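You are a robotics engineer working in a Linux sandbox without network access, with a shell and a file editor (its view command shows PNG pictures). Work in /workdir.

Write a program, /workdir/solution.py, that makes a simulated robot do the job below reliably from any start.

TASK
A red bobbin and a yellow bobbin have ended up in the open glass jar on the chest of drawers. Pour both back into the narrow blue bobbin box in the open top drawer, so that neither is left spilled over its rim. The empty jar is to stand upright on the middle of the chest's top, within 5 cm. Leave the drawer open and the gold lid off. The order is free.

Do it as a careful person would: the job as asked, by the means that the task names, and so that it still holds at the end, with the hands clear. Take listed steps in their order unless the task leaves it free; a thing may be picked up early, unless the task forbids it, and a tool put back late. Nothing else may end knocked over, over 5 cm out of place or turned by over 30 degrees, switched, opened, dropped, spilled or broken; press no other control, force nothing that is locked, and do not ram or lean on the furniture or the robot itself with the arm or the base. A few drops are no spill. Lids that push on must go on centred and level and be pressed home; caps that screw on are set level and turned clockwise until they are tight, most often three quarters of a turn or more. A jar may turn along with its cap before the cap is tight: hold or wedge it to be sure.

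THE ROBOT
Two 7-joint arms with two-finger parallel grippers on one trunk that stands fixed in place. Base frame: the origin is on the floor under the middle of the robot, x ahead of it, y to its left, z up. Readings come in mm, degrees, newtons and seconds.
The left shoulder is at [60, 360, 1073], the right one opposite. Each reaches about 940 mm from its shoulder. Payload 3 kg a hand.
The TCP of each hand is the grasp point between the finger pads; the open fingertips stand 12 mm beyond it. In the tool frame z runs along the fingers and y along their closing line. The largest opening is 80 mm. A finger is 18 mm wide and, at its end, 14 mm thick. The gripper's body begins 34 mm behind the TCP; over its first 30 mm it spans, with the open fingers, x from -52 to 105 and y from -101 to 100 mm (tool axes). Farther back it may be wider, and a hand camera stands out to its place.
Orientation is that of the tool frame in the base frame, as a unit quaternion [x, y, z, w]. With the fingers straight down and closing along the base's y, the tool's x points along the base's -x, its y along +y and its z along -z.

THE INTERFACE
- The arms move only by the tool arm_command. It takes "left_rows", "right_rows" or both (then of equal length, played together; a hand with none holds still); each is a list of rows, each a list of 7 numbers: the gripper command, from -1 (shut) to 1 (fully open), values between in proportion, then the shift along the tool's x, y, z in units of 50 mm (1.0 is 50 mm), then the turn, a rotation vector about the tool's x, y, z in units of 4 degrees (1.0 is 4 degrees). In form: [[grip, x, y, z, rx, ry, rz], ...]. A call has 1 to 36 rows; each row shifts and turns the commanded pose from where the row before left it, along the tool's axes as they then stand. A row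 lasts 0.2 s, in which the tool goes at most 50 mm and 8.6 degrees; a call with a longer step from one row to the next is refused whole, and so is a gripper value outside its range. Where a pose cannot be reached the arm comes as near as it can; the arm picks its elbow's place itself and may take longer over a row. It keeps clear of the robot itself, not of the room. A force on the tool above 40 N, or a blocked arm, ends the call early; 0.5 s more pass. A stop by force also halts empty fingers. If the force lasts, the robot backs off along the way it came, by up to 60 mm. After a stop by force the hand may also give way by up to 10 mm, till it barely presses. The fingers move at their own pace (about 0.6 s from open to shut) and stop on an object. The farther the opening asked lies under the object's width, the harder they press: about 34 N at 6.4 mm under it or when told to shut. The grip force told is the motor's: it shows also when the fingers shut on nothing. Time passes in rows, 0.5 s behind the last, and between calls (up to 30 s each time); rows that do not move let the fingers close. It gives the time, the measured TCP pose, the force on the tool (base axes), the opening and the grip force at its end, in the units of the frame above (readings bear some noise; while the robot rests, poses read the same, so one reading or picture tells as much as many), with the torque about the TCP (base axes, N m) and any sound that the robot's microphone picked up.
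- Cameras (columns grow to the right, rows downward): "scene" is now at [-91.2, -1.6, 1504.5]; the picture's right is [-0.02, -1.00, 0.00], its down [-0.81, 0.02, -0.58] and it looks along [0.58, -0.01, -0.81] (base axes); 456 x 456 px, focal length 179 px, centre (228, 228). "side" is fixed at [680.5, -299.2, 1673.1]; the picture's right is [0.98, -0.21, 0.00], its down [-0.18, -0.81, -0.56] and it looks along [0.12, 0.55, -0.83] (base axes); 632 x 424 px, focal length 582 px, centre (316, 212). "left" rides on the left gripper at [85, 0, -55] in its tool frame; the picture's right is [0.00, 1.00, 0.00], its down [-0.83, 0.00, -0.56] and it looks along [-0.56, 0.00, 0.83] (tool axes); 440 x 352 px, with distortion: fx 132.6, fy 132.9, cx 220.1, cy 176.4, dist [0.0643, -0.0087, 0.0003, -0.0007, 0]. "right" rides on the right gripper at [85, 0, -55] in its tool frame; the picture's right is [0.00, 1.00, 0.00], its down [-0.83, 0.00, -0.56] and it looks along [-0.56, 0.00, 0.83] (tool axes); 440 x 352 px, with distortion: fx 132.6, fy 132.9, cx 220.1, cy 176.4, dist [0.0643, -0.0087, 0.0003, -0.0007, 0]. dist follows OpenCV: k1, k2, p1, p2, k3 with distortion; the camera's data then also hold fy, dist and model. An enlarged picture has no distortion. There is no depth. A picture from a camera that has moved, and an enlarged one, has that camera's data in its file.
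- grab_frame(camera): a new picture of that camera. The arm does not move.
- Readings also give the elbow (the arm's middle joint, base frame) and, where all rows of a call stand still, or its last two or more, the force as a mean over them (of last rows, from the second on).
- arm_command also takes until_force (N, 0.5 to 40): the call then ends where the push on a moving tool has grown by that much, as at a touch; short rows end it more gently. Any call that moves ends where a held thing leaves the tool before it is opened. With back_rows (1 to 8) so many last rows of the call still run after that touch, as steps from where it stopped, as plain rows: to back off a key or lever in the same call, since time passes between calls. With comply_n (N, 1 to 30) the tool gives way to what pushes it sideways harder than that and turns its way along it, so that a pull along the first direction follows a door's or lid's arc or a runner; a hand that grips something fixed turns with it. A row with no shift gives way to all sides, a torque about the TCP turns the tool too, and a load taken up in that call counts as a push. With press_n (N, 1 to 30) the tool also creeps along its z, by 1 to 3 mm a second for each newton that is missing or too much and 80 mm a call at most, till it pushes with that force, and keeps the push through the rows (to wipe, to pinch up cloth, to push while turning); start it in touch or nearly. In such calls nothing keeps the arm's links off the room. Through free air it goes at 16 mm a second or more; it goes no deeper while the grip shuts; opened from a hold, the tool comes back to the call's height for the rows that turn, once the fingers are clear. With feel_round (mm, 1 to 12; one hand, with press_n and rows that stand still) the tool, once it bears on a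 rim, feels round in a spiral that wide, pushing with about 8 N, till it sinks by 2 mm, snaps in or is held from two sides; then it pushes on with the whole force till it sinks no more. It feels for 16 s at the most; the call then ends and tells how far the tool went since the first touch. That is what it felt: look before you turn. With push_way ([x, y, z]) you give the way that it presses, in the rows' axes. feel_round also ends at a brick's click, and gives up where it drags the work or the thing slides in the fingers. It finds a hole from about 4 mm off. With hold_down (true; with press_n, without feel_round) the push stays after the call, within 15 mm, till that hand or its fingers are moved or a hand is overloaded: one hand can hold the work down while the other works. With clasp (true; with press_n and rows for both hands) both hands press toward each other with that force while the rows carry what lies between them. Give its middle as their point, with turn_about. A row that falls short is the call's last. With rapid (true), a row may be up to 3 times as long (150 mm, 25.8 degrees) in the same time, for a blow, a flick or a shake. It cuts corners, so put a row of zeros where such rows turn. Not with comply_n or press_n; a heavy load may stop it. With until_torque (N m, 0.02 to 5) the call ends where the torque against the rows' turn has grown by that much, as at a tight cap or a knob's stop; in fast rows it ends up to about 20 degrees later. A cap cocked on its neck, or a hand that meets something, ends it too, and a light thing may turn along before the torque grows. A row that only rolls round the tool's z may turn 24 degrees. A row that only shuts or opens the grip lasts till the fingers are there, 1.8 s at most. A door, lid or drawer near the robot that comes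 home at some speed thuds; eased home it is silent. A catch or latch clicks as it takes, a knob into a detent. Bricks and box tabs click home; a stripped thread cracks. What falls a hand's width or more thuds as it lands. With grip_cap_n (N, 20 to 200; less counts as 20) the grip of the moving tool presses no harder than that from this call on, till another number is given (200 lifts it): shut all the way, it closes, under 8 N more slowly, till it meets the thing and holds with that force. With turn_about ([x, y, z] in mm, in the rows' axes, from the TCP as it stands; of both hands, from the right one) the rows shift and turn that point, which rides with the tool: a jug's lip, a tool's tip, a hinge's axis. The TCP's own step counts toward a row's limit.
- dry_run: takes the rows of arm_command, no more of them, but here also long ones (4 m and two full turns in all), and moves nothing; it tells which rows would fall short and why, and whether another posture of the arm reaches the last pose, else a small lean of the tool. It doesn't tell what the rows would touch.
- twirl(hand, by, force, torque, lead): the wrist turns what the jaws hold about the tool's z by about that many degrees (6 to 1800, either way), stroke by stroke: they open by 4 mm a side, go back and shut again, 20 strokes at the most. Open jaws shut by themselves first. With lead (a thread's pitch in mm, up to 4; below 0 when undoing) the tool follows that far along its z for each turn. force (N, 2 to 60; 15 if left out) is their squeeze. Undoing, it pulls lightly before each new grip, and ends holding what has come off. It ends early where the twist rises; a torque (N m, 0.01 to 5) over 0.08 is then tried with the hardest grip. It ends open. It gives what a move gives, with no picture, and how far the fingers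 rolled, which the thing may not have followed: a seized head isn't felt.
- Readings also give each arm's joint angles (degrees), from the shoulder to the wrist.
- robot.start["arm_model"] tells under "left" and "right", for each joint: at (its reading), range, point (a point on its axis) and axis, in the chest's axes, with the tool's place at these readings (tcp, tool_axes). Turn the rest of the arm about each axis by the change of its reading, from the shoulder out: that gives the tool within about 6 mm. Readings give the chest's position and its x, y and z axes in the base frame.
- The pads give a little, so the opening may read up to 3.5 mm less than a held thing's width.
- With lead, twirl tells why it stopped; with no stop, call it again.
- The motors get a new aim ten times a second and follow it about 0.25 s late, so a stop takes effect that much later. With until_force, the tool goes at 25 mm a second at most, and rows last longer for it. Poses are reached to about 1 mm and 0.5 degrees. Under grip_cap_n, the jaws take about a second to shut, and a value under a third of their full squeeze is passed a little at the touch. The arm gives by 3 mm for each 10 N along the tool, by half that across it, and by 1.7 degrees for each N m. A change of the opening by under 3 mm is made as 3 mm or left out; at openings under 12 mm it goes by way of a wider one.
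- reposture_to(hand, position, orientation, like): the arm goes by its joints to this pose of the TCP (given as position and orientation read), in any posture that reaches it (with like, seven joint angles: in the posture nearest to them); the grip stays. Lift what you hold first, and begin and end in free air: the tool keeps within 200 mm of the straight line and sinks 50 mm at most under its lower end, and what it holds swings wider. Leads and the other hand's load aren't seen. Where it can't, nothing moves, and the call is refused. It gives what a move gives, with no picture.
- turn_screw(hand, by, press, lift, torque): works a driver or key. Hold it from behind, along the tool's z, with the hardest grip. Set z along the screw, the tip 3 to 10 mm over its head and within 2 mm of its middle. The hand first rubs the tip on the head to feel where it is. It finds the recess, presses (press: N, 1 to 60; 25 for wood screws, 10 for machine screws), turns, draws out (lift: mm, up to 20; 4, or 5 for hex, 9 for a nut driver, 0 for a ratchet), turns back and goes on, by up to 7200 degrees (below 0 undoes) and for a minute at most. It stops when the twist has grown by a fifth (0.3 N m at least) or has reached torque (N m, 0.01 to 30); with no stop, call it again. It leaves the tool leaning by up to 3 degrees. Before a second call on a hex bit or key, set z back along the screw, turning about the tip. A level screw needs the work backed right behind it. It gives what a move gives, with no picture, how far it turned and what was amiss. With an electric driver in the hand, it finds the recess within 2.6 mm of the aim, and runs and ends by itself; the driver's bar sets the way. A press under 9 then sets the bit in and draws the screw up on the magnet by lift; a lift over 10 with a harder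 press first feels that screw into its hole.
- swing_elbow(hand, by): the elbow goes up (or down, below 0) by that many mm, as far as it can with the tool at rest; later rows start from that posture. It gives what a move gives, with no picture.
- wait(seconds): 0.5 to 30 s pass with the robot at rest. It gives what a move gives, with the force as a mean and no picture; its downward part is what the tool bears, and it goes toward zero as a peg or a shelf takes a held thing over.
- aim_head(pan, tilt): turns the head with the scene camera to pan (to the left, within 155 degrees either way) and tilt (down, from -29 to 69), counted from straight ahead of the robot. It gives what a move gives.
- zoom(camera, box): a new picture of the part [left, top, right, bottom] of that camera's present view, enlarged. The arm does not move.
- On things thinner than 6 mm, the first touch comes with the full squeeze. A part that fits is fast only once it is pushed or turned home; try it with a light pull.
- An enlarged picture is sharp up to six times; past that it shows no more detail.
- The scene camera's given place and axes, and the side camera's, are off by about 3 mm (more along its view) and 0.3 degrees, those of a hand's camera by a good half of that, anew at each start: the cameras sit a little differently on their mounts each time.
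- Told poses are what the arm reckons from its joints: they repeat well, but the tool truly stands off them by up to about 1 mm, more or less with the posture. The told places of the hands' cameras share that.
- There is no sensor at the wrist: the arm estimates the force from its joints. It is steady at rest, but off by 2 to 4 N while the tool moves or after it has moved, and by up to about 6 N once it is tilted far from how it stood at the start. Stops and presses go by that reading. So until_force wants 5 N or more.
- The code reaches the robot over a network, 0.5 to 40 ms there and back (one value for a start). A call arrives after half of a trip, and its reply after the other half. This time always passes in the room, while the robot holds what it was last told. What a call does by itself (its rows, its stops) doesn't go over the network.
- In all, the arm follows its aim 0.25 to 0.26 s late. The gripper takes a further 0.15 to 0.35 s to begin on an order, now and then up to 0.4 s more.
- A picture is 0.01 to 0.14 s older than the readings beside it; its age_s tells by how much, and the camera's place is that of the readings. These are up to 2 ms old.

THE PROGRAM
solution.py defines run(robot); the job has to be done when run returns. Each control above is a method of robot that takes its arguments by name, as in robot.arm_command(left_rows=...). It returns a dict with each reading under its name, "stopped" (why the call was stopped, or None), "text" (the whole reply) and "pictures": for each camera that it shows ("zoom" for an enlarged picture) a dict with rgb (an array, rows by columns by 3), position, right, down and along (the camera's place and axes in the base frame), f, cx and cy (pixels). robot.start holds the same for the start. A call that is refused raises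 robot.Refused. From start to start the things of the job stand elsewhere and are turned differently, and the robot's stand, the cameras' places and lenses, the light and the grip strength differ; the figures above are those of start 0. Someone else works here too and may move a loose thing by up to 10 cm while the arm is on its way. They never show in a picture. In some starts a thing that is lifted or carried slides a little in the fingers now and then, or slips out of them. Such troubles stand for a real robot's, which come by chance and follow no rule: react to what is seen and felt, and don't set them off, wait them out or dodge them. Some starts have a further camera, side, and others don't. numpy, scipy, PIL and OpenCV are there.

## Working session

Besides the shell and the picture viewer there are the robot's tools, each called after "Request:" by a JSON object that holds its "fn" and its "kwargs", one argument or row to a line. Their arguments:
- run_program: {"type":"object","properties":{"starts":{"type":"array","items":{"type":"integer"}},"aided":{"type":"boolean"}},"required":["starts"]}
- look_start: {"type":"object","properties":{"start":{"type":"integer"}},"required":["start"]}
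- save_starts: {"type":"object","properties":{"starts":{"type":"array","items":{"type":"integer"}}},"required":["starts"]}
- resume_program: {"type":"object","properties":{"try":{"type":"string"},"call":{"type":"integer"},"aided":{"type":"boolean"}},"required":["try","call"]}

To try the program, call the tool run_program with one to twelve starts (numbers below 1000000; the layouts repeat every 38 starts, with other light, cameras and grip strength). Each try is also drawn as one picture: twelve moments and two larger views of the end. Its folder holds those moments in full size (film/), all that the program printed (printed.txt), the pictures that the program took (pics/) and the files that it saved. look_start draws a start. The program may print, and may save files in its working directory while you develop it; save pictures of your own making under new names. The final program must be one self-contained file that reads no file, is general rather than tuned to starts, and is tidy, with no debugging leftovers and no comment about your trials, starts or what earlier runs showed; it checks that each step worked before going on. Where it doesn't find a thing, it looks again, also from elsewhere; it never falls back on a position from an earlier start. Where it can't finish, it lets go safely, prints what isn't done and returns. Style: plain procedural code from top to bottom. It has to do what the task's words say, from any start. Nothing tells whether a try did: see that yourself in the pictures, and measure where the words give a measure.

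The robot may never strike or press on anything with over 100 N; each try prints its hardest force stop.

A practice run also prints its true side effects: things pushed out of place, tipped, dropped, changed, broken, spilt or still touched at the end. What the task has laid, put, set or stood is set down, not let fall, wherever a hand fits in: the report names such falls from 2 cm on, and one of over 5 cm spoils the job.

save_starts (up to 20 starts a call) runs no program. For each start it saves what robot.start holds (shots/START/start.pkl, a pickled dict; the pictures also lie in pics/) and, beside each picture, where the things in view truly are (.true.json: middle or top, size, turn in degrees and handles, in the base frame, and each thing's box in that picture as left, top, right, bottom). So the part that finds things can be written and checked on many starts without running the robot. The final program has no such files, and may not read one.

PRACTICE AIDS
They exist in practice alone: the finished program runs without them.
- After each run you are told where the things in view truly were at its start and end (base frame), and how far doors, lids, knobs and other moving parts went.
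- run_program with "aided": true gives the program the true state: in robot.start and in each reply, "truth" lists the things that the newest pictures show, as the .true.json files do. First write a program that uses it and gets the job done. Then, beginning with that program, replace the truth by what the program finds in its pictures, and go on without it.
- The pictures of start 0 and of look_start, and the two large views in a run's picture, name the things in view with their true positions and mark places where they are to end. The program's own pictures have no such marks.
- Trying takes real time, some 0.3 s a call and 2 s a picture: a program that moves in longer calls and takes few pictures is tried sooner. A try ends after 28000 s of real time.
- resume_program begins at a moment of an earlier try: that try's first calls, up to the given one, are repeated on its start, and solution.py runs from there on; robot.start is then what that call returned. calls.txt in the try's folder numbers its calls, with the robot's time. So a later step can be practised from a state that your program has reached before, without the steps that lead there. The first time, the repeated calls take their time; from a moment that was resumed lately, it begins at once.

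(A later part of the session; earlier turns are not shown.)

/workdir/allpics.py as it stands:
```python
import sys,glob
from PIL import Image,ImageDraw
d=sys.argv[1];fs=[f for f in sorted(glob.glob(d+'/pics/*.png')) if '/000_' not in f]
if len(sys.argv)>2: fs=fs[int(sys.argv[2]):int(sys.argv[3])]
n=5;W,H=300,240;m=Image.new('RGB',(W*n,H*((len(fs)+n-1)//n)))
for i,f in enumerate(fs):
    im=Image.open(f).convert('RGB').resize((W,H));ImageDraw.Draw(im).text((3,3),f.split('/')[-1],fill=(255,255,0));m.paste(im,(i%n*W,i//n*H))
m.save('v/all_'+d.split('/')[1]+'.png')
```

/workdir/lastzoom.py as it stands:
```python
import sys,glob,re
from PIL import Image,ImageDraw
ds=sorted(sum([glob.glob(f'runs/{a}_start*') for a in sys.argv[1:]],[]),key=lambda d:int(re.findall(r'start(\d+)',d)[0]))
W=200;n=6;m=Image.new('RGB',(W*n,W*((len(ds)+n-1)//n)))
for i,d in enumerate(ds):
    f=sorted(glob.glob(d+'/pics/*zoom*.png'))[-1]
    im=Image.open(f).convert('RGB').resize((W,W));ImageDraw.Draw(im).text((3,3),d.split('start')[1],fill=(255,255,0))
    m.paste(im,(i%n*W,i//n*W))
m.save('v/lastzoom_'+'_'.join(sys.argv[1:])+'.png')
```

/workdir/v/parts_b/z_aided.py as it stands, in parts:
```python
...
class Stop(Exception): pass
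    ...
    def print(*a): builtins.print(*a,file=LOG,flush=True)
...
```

Request:
{"fn": "run_program", "kwargs": {
  "starts": [291,292,304,314,318,323,356,361,293,294,298,325]
}}

```text
start 291: the program ran to its end; ended at 104 s after 49 calls; force stops 0; side effects: none; picture: runs/061_start291/film.png
truly, at the start (base frame, mm): button jar middle [750.0, 71.0, 896.0], turned -90.0 degrees; bobbin box top [532.0, 389.0, 638.0], turned 158.0 degrees; cloth chest top top [848.0, 270.0, 850.0], turned -90.0 degrees; thread bobbin middle [750.0, 84.0, 860.0], turned -90.0 degrees; bobbin box middle [532.0, 389.0, 643.0], turned 158.0 degrees; thread bobbin middle [750.0, 58.0, 860.0], turned -90.0 degrees
truly, at the end (base frame, mm): button jar middle [846.0, 261.0, 896.0], turned -88.0 degrees; bobbin box top [532.0, 389.0, 638.0], turned 157.0 degrees; cloth chest top top [848.0, 270.0, 850.0], turned -90.0 degrees; thread bobbin middle [501.0, 394.0, 650.0], turned 98.0 degrees; bobbin box middle [532.0, 389.0, 643.0], turned 157.0 degrees; thread bobbin middle [521.0, 404.0, 650.0], turned 114.0 degrees; top cloth chest drawer middle [472.0, 270.0, 684.0], slid to 310.0 (shut 0.0, open 313.0)
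truly, parts that move: top cloth chest drawer slides from 0 (shut) to 313 (open) mm: 310 at the start, 310 to 310 on the way, 310 at the end; middle cloth chest drawer slides from 0 (shut) to 313 (open) mm: 0 at the start, 0 to 0 on the way, 0 at the end

start 292: the program ran to its end; ended at 104 s after 50 calls; force stops 0; side effects: none; picture: runs/061_start292/film.png
truly, at the start (base frame, mm): button jar middle [700.0, 134.0, 896.0], turned -90.0 degrees; bobbin box top [576.0, 344.0, 638.0], turned -104.0 degrees; cloth chest top top [798.0, 320.0, 850.0], turned -90.0 degrees; thread bobbin middle [700.0, 147.0, 860.0], turned -90.0 degrees; bobbin box middle [576.0, 344.0, 643.0], turned -104.0 degrees; jar lid middle [800.0, 14.0, 857.0], turned -90.0 degrees
truly, at the end (base frame, mm): button jar middle [797.0, 320.0, 896.0], turned -90.0 degrees; bobbin box top [576.0, 344.0, 638.0], turned -104.0 degrees; cloth chest top top [798.0, 320.0, 850.0], turned -90.0 degrees; thread bobbin middle [575.0, 362.0, 645.0], turned -109.0 degrees; bobbin box middle [576.0, 344.0, 643.0], turned -104.0 degrees; thread bobbin middle [575.0, 387.0, 650.0], turned -34.0 degrees; top cloth chest drawer middle [423.0, 320.0, 684.0], slid to 310.0 (shut 0.0, open 313.0); jar lid middle [800.0, 14.0, 857.0], turned -90.0 degrees
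truly, parts that move: top cloth chest drawer slides from 0 (shut) to 313 (open) mm: 310 at the start, 310 to 310 on the way, 310 at the end; middle cloth chest drawer slides from 0 (shut) to 313 (open) mm: 0 at the start, 0 to 0 on the way, 0 at the end

start 304: the program ran to its end; ended at 107 s after 50 calls; force stops 0; side effects: none; picture: runs/061_start304/film.png
truly, at the start (base frame, mm): button jar middle [700.0, 108.0, 896.0], turned -90.0 degrees; bobbin box top [568.0, 292.0, 638.0], turned 93.0 degrees; cloth chest top top [798.0, 270.0, 850.0], turned -90.0 degrees; thread bobbin middle [700.0, 121.0, 860.0], turned -90.0 degrees; bobbin box middle [568.0, 292.0, 643.0], turned 93.0 degrees; thread bobbin middle [700.0, 95.0, 860.0], turned -90.0 degrees; jar lid middle [800.0, -12.0, 857.0], turned -90.0 degrees
truly, at the end (base frame, mm): button jar middle [798.0, 261.0, 896.0], turned -90.0 degrees; bobbin box top [568.0, 292.0, 638.0], turned 93.0 degrees; cloth chest top top [798.0, 270.0, 850.0], turned -90.0 degrees; thread bobbin middle [553.0, 324.0, 650.0], turned -122.0 degrees; bobbin box middle [568.0, 292.0, 643.0], turned 93.0 degrees; thread bobbin middle [575.0, 276.0, 645.0], turned -132.0 degrees; top cloth chest drawer middle [423.0, 270.0, 684.0], slid to 310.0 (shut 0.0, open 313.0); jar lid middle [800.0, -12.0, 857.0], turned -90.0 degrees
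truly, parts that move: top cloth chest drawer slides from 0 (shut) to 313 (open) mm: 310 at the start, 310 to 310 on the way, 310 at the end; middle cloth chest drawer slides from 0 (shut) to 313 (open) mm: 0 at the start, 0 to 0 on the way, 0 at the end

start 314: the program ran to its end; ended at 106 s after 50 calls; force stops 0; side effects: none; picture: runs/061_start314/film.png
truly, at the start (base frame, mm): button jar middle [809.0, 150.0, 896.0], turned -90.0 degrees; bobbin box top [716.0, 319.0, 638.0], turned 1.0 degrees; cloth chest top top [948.0, 270.0, 850.0], turned -90.0 degrees; thread bobbin middle [809.0, 163.0, 860.0], turned -90.0 degrees; bobbin box middle [716.0, 319.0, 643.0], turned 1.0 degrees; thread bobbin middle [809.0, 137.0, 860.0], turned -90.0 degrees; second window handle middle [494.0, 779.0, 1424.0], turned to 0.0 degrees (shut 0.0, open 90.0)
truly, at the end (base frame, mm): button jar middle [949.0, 270.0, 896.0], turned -90.0 degrees; bobbin box top [716.0, 319.0, 638.0], turned 1.0 degrees; cloth chest top top [948.0, 270.0, 850.0], turned -90.0 degrees; thread bobbin middle [693.0, 335.0, 650.0], turned -6.0 degrees; bobbin box middle [716.0, 319.0, 643.0], turned 1.0 degrees; thread bobbin middle [751.0, 336.0, 650.0], turned 160.0 degrees; top cloth chest drawer middle [573.0, 270.0, 684.0], slid to 310.0 (shut 0.0, open 313.0); jar lid middle [909.0, 30.0, 857.0], turned -90.0 degrees
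truly, parts that move: second window handle turns from 0 (shut) to 90 (open) degrees: 0 at the start, 0 to 0 on the way, 0 at the end; top cloth chest drawer slides from 0 (shut) to 313 (open) mm: 310 at the start, 310 to 310 on the way, 310 at the end; middle cloth chest drawer slides from 0 (shut) to 313 (open) mm: 0 at the start, 0 to 0 on the way, 0 at the end

start 318: the program ran to its end; ended at 104 s after 50 calls; force stops 0; side effects: none; picture: runs/061_start318/film.png
truly, at the start (base frame, mm): button jar middle [700.0, 120.0, 896.0], turned -90.0 degrees; bobbin box top [470.0, 436.0, 638.0], turned -53.0 degrees; cloth chest top top [798.0, 270.0, 850.0], turned -90.0 degrees; thread bobbin middle [700.0, 133.0, 860.0], turned -90.0 degrees; bobbin box middle [470.0, 436.0, 643.0], turned -53.0 degrees; thread bobbin middle [700.0, 107.0, 860.0], turned -90.0 degrees; jar lid middle [800.0, 0.0, 857.0], turned -90.0 degrees
truly, at the end (base frame, mm): button jar middle [796.0, 269.0, 896.0], turned -90.0 degrees; bobbin box top [470.0, 436.0, 638.0], turned -53.0 degrees; cloth chest top top [798.0, 270.0, 850.0], turned -90.0 degrees; thread bobbin middle [458.0, 433.0, 645.0], turned -34.0 degrees; bobbin box middle [470.0, 436.0, 643.0], turned -53.0 degrees; thread bobbin middle [455.0, 478.0, 645.0], turned -105.0 degrees; top cloth chest drawer middle [422.0, 270.0, 684.0], slid to 310.0 (shut 0.0, open 313.0)
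truly, parts that move: top cloth chest drawer slides from 0 (shut) to 313 (open) mm: 310 at the start, 310 to 310 on the way, 310 at the end; middle cloth chest drawer slides from 0 (shut) to 313 (open) mm: 0 at the start, 0 to 0 on the way, 0 at the end

start 323: the program ran to its end; ended at 109 s after 50 calls; force stops 0; side effects: none; picture: runs/061_start323/film.png
truly, at the start (base frame, mm): button jar middle [719.0, 150.0, 896.0], turned -90.0 degrees; bobbin box top [559.0, 431.0, 638.0], turned -151.0 degrees; cloth chest top top [848.0, 270.0, 850.0], turned -90.0 degrees; thread bobbin middle [719.0, 163.0, 860.0], turned -90.0 degrees; bobbin box middle [559.0, 431.0, 643.0], turned -151.0 degrees; thread bobbin middle [719.0, 137.0, 860.0], turned -90.0 degrees; second window handle middle [394.0, 779.0, 1424.0], turned to 0.0 degrees (shut 0.0, open 90.0)
truly, at the end (base frame, mm): button jar middle [850.0, 269.0, 896.0], turned -93.0 degrees; bobbin box top [559.0, 431.0, 638.0], turned -151.0 degrees; cloth chest top top [848.0, 270.0, 850.0], turned -90.0 degrees; thread bobbin middle [518.0, 431.0, 650.0], turned -152.0 degrees; bobbin box middle [559.0, 431.0, 643.0], turned -151.0 degrees; thread bobbin middle [565.0, 446.0, 645.0], turned -108.0 degrees; top cloth chest drawer middle [473.0, 270.0, 684.0], slid to 310.0 (shut 0.0, open 313.0)
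truly, parts that move: second window handle turns from 0 (shut) to 90 (open) degrees: 0 at the start, 0 to 0 on the way, 0 at the end; top cloth chest drawer slides from 0 (shut) to 313 (open) mm: 310 at the start, 310 to 310 on the way, 310 at the end; middle cloth chest drawer slides from 0 (shut) to 313 (open) mm: 0 at the start, 0 to 0 on the way, 0 at the end

start 356: the program ran to its end; ended at 106 s after 50 calls; force stops 0; side effects: none; picture: runs/061_start356/film.png
truly, at the start (base frame, mm): button jar middle [700.0, 120.0, 896.0], turned -90.0 degrees; bobbin box top [470.0, 436.0, 638.0], turned -53.0 degrees; cloth chest top top [798.0, 270.0, 850.0], turned -90.0 degrees; thread bobbin middle [700.0, 133.0, 860.0], turned -90.0 degrees; bobbin box middle [470.0, 436.0, 643.0], turned -53.0 degrees; thread bobbin middle [700.0, 107.0, 860.0], turned -90.0 degrees; jar lid middle [800.0, 0.0, 857.0], turned -90.0 degrees
truly, at the end (base frame, mm): button jar middle [798.0, 261.0, 896.0], turned -90.0 degrees; bobbin box top [470.0, 436.0, 638.0], turned -53.0 degrees; cloth chest top top [798.0, 270.0, 850.0], turned -90.0 degrees; thread bobbin middle [480.0, 442.0, 650.0], turned -2.0 degrees; bobbin box middle [470.0, 436.0, 643.0], turned -53.0 degrees; thread bobbin middle [470.0, 459.0, 645.0], turned -62.0 degrees; top cloth chest drawer middle [422.0, 270.0, 684.0], slid to 310.0 (shut 0.0, open 313.0)
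truly, parts that move: top cloth chest drawer slides from 0 (shut) to 313 (open) mm: 310 at the start, 310 to 310 on the way, 310 at the end; middle cloth chest drawer slides from 0 (shut) to 313 (open) mm: 0 at the start, 0 to 0 on the way, 0 at the end

start 361: the program ran to its end; ended at 107 s after 50 calls; force stops 0; side effects: none; picture: runs/061_start361/film.png
truly, at the start (base frame, mm): button jar middle [719.0, 150.0, 896.0], turned -90.0 degrees; bobbin box top [559.0, 431.0, 638.0], turned -151.0 degrees; cloth chest top top [848.0, 270.0, 850.0], turned -90.0 degrees; thread bobbin middle [719.0, 163.0, 860.0], turned -90.0 degrees; bobbin box middle [559.0, 431.0, 643.0], turned -151.0 degrees; thread bobbin middle [719.0, 137.0, 860.0], turned -90.0 degrees; jar lid middle [819.0, 30.0, 857.0], turned -90.0 degrees
truly, at the end (base frame, mm): button jar middle [851.0, 266.0, 896.0], turned -90.0 degrees; bobbin box top [559.0, 431.0, 638.0], turned -151.0 degrees; cloth chest top top [848.0, 270.0, 850.0], turned -90.0 degrees; thread bobbin middle [565.0, 427.0, 645.0], turned 73.0 degrees; bobbin box middle [559.0, 431.0, 643.0], turned -151.0 degrees; thread bobbin middle [531.0, 415.0, 650.0], turned 146.0 degrees; top cloth chest drawer middle [473.0, 270.0, 684.0], slid to 310.0 (shut 0.0, open 313.0)
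truly, parts that move: top cloth chest drawer slides from 0 (shut) to 313 (open) mm: 310 at the start, 310 to 310 on the way, 310 at the end; middle cloth chest drawer slides from 0 (shut) to 313 (open) mm: 0 at the start, 0 to 0 on the way, 0 at the end

start 293: the program ran to its end; ended at 108 s after 50 calls; force stops 0; side effects: none; picture: runs/061_start293/film.png
truly, at the start (base frame, mm): button jar middle [800.0, 95.0, 896.0], turned -90.0 degrees; bobbin box top [548.0, 366.0, 638.0], turned -26.0 degrees; cloth chest top top [898.0, 270.0, 850.0], turned -90.0 degrees; thread bobbin middle [800.0, 108.0, 860.0], turned -90.0 degrees; bobbin box middle [548.0, 366.0, 643.0], turned -26.0 degrees; thread bobbin middle [800.0, 82.0, 860.0], turned -90.0 degrees
truly, at the end (base frame, mm): button jar middle [899.0, 269.0, 896.0], turned -90.0 degrees; bobbin box top [548.0, 366.0, 638.0], turned -26.0 degrees; cloth chest top top [898.0, 270.0, 850.0], turned -90.0 degrees; thread bobbin middle [527.0, 389.0, 645.0], turned 37.0 degrees; bobbin box middle [548.0, 366.0, 643.0], turned -26.0 degrees; thread bobbin middle [546.0, 387.0, 651.0], turned 64.0 degrees; top cloth chest drawer middle [523.0, 270.0, 684.0], slid to 310.0 (shut 0.0, open 313.0)
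truly, parts that move: top cloth chest drawer slides from 0 (shut) to 313 (open) mm: 310 at the start, 310 to 310 on the way, 310 at the end; middle cloth chest drawer slides from 0 (shut) to 313 (open) mm: 0 at the start, 0 to 0 on the way, 0 at the end

start 294: the program ran to its end; ended at 114 s after 60 calls; force stops 0; side effects: none; picture: runs/061_start294/film.png
truly, at the start (base frame, mm): button jar middle [640.0, 200.0, 896.0], turned -90.0 degrees; bobbin box top [443.0, 470.0, 638.0], turned 25.0 degrees; cloth chest top top [798.0, 320.0, 850.0], turned -90.0 degrees; thread bobbin middle [640.0, 213.0, 860.0], turned -90.0 degrees; bobbin box middle [443.0, 470.0, 643.0], turned 25.0 degrees; thread bobbin middle [640.0, 187.0, 860.0], turned -90.0 degrees; creased cotton piece middle [578.0, -419.0, 773.0], its own corners [[473.0, -287.0, 774.0], [467.0, -530.0, 783.0], [667.0, -544.0, 774.0], [677.0, -301.0, 773.0]], 100% lying open; pressing board middle [575.0, -415.0, 766.0], turned -90.0 degrees; lint brush middle [499.0, -692.0, 763.0], turned -78.0 degrees; thimble middle [580.0, -685.0, 771.0], turned -90.0 degrees
truly, at the end (base frame, mm): button jar middle [796.0, 316.0, 896.0], turned -86.0 degrees; bobbin box top [443.0, 470.0, 638.0], turned 25.0 degrees; cloth chest top top [798.0, 320.0, 850.0], turned -90.0 degrees; thread bobbin middle [468.0, 500.0, 650.0], turned -17.0 degrees; bobbin box middle [443.0, 470.0, 643.0], turned 25.0 degrees; thread bobbin middle [484.0, 484.0, 649.0], turned 167.0 degrees; top cloth chest drawer middle [422.0, 320.0, 684.0], slid to 310.0 (shut 0.0, open 313.0)
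truly, parts that move: top cloth chest drawer slides from 0 (shut) to 313 (open) mm: 310 at the start, 310 to 310 on the way, 310 at the end; middle cloth chest drawer slides from 0 (shut) to 313 (open) mm: 0 at the start, 0 to 0 on the way, 0 at the end

start 298: the program ran to its end; ended at 105 s after 48 calls; force stops 0; side effects: none; picture: runs/061_start298/film.png
truly, at the start (base frame, mm): button jar middle [701.0, 200.0, 896.0], turned -90.0 degrees; bobbin box top [622.0, 382.0, 638.0], turned -3.0 degrees; cloth chest top top [848.0, 320.0, 850.0], turned -90.0 degrees; bobbin box middle [622.0, 382.0, 643.0], turned -3.0 degrees; jar lid middle [801.0, 80.0, 857.0], turned -90.0 degrees
truly, at the end (base frame, mm): button jar middle [852.0, 318.0, 896.0], turned -90.0 degrees; bobbin box top [622.0, 382.0, 638.0], turned -3.0 degrees; cloth chest top top [848.0, 320.0, 850.0], turned -90.0 degrees; thread bobbin middle [611.0, 388.0, 645.0], turned 44.0 degrees; bobbin box middle [622.0, 382.0, 643.0], turned -3.0 degrees; thread bobbin middle [579.0, 400.0, 645.0], turned -30.0 degrees; jar lid middle [801.0, 80.0, 857.0], turned -90.0 degrees; top cloth chest drawer middle [472.0, 320.0, 684.0], slid to 310.0 (shut 0.0, open 313.0)
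truly, parts that move: top cloth chest drawer slides from 0 (shut) to 313 (open) mm: 310 at the start, 310 to 310 on the way, 310 at the end; middle cloth chest drawer slides from 0 (shut) to 313 (open) mm: 0 at the start, 0 to 0 on the way, 0 at the end

start 325: the program ran to its end; ended at 102 s after 50 calls; force stops 0; side effects: none; picture: runs/061_start325/film.png
truly, at the start (base frame, mm): button jar middle [668.0, 150.0, 896.0], turned -90.0 degrees; bobbin box top [627.0, 335.0, 638.0], turned 52.0 degrees; cloth chest top top [848.0, 270.0, 850.0], turned -90.0 degrees; thread bobbin middle [668.0, 163.0, 860.0], turned -90.0 degrees; bobbin box middle [627.0, 335.0, 643.0], turned 52.0 degrees; thread bobbin middle [668.0, 137.0, 860.0], turned -90.0 degrees; jar lid middle [768.0, 30.0, 857.0], turned -90.0 degrees
truly, at the end (base frame, mm): button jar middle [848.0, 271.0, 896.0], turned -94.0 degrees; bobbin box top [627.0, 335.0, 638.0], turned 52.0 degrees; cloth chest top top [848.0, 270.0, 850.0], turned -90.0 degrees; thread bobbin middle [649.0, 369.0, 645.0], turned -62.0 degrees; bobbin box middle [627.0, 335.0, 643.0], turned 52.0 degrees; thread bobbin middle [668.0, 359.0, 649.0], turned 139.0 degrees; jar lid middle [768.0, 30.0, 857.0], turned -90.0 degrees; top cloth chest drawer middle [472.0, 270.0, 684.0], slid to 310.0 (shut 0.0, open 313.0)
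truly, parts that move: top cloth chest drawer slides from 0 (shut) to 313 (open) mm: 310 at the start, 310 to 310 on the way, 310 at the end; middle cloth chest drawer slides from 0 (shut) to 313 (open) mm: 0 at the start, 0 to 0 on the way, 0 at the end
```

```bash
cd /workdir && cp solution.py v/final_d.py && python3 lastzoom.py 061 && cat runs/061_*/printed.txt; cmp solution.py runs/061_start325/solution.py && echo same; python3 allpics.py runs/061_start294; python3 - <<'E'
import numpy as np
D={291:((532,389,157),[(501,394,650),(521,404,650)],(846,261),(848,270)),
292:((576,344,-104),[(575,362,645),(575,387,650)],(797,320),(798,320)),
304:((568,292,93),[(553,324,650),(575,276,645)],(798,261),(798,270)),
314:((716,319,1),[(693,335,650),(751,336,650)],(949,270),(948,270)),
318:((470,436,-53),[(458,433,645),(455,478,645)],(796,269),(798,270)),
323:((559,431,-151),[(518,431,650),(565,446,645)],(850,269),(848,270)),
356:((470,436,-53),[(480,442,650),(470,459,645)],(798,261),(798,270)),
361:((559,431,-151),[(565,427,645),(531,415,650)],(851,266),(848,270)),
293:((548,366,-26),[(527,389,645),(546,387,651)],(899,269),(898,270)),
294:((443,470,25),[(468,500,650),(484,484,649)],(796,316),(798,320)),
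298:((622,382,-3),[(611,388,645),(579,400,645)],(852,318),(848,320)),
325:((627,335,52),[(649,369,645),(668,359,649)],(848,271),(848,270))}
for s,(b,bs,j,c) in D.items():
    a=np.radians(b[2]);R=np.array([[np.cos(a),np.sin(a)],[-np.sin(a),np.cos(a)]])
    print(s,[(np.round(R@(np.array(p[:2])-b[:2])).tolist(),p[2]) for p in bs],round(np.hypot(j[0]-c[0],j[1]-c[1]),1))
E
```

```text
same
291 [([30.0, 8.0], 650), ([16.0, -10.0], 650)] 9.2
292 [([-17.0, -5.0], 645), ([-41.0, -11.0], 650)] 1.0
304 [([33.0, 13.0], 650), ([-16.0, -6.0], 645)] 9.0
314 [([-23.0, 16.0], 650), ([35.0, 16.0], 650)] 1.0
318 [([-5.0, -11.0], 645), ([-43.0, 13.0], 645)] 2.2
323 [([36.0, -20.0], 650), ([-13.0, -10.0], 645)] 2.2
356 [([1.0, 12.0], 650), ([-18.0, 14.0], 645)] 9.0
361 [([-3.0, 6.0], 645), ([32.0, 0.0], 650)] 5.0
293 [([-29.0, 11.0], 645), ([-11.0, 18.0], 651)] 1.4
294 [([35.0, 17.0], 650), ([43.0, -5.0], 649)] 4.5
298 [([-11.0, 5.0], 645), ([-44.0, 16.0], 645)] 4.5
325 [([40.0, 4.0], 645), ([44.0, -18.0], 649)] 1.0
```

View /workdir/v/lastzoom_061.png

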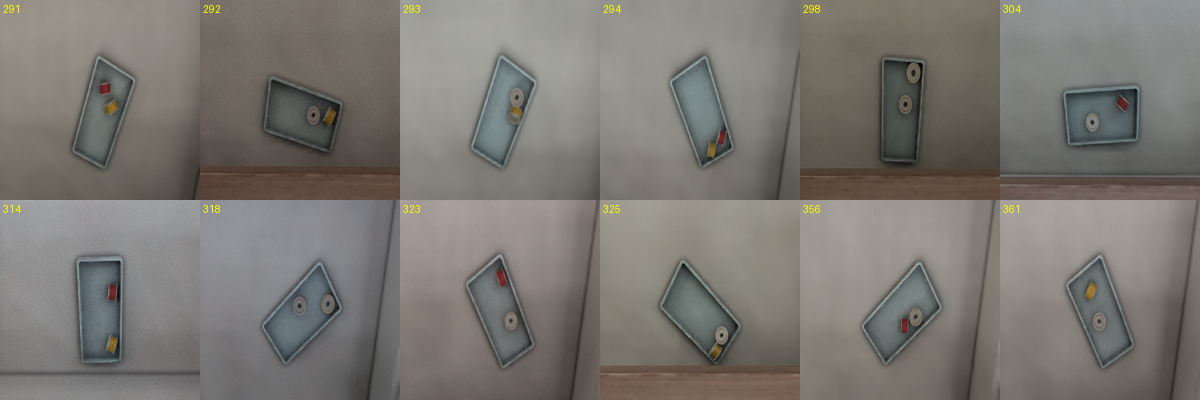

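View /workdir/v/all_061_start294.png

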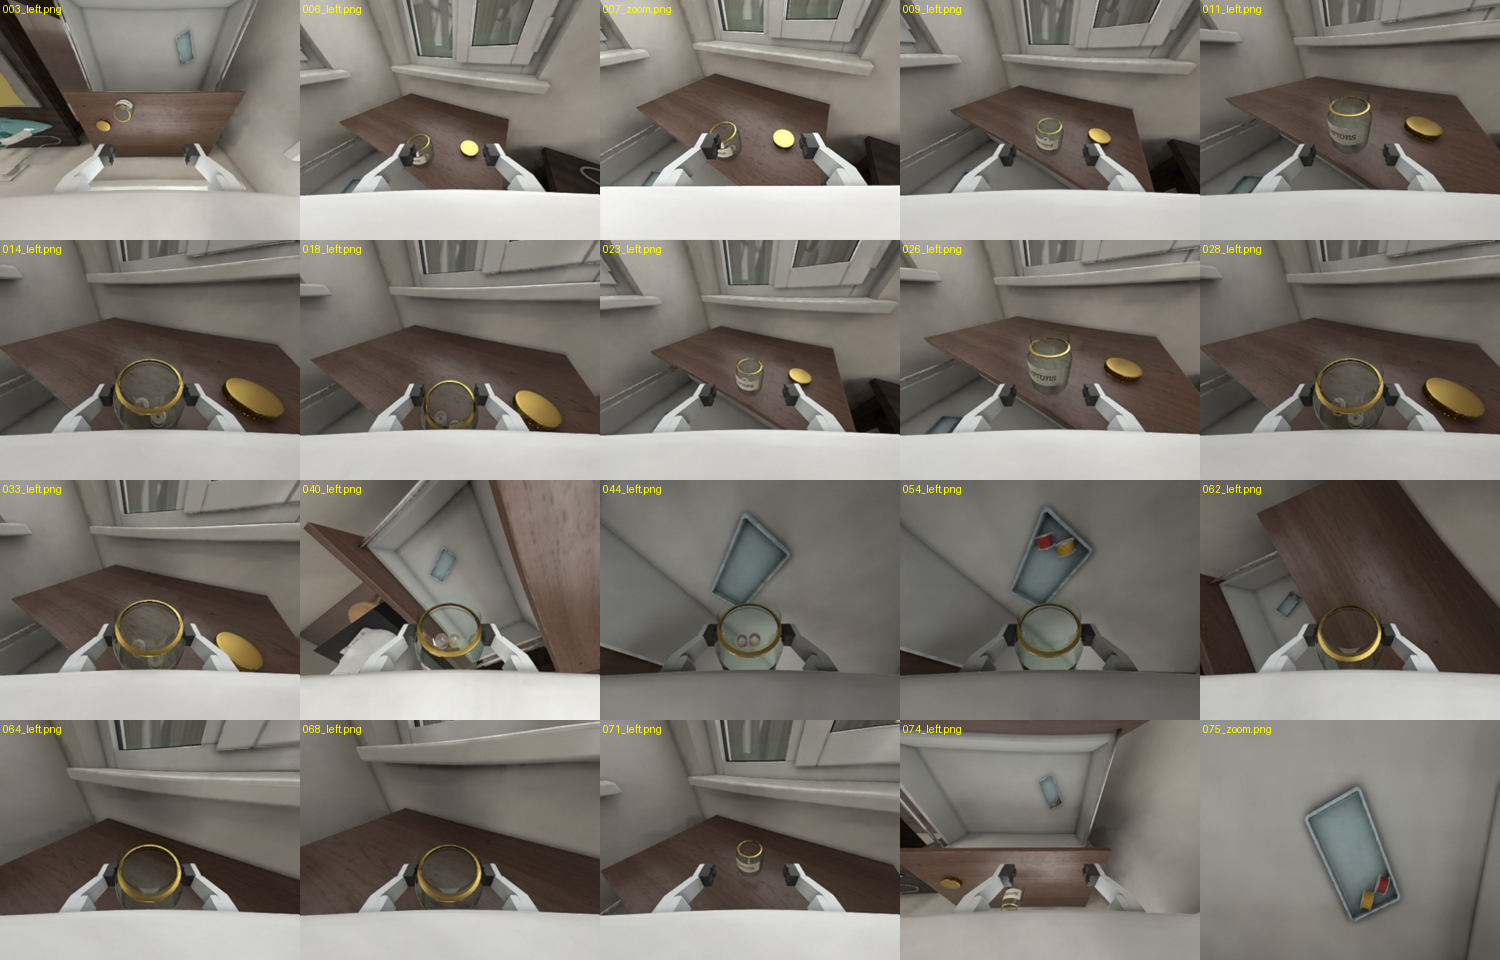

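Request:
{"fn": "resume_program", "kwargs": {
  "try": "058_start280",
  "call": 46
}}

```text
start 280: the program ran to its end; ended at 399 s after 126 calls; force stops 0; side effects: none; picture: runs/062_start280/film.png
truly, at the start (base frame, mm): button jar middle [700.0, 120.0, 896.0], turned -90.0 degrees; bobbin box top [470.0, 436.0, 638.0], turned -53.0 degrees; cloth chest top top [798.0, 270.0, 850.0], turned -90.0 degrees; thread bobbin middle [700.0, 133.0, 860.0], turned -90.0 degrees; bobbin box middle [470.0, 436.0, 643.0], turned -53.0 degrees; thread bobbin middle [700.0, 107.0, 860.0], turned -90.0 degrees; jar lid middle [800.0, 0.0, 857.0], turned -90.0 degrees
truly, at the end (base frame, mm): button jar middle [794.0, 263.0, 896.0], turned -105.0 degrees; bobbin box top [470.0, 436.0, 638.0], turned -53.0 degrees; cloth chest top top [798.0, 270.0, 850.0], turned -90.0 degrees; thread bobbin middle [498.0, 416.0, 645.0], turned 174.0 degrees; bobbin box middle [470.0, 436.0, 643.0], turned -53.0 degrees; thread bobbin middle [483.0, 391.0, 645.0], turned 16.0 degrees; top cloth chest drawer middle [422.0, 270.0, 684.0], slid to 310.0 (shut 0.0, open 313.0)
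truly, parts that move: top cloth chest drawer slides from 0 (shut) to 313 (open) mm: 310 at the start, 310 to 310 on the way, 310 at the end; middle cloth chest drawer slides from 0 (shut) to 313 (open) mm: 0 at the start, 0 to 0 on the way, 0 at the end
```

```bash
cd /workdir && cmp solution.py v/final_d.py && echo unchanged && grep -n -i -E "truth|open\(|pickle|debug|trial|_log" solution.py; wc -l solution.py
```

```text
unchanged
882 solution.py
```

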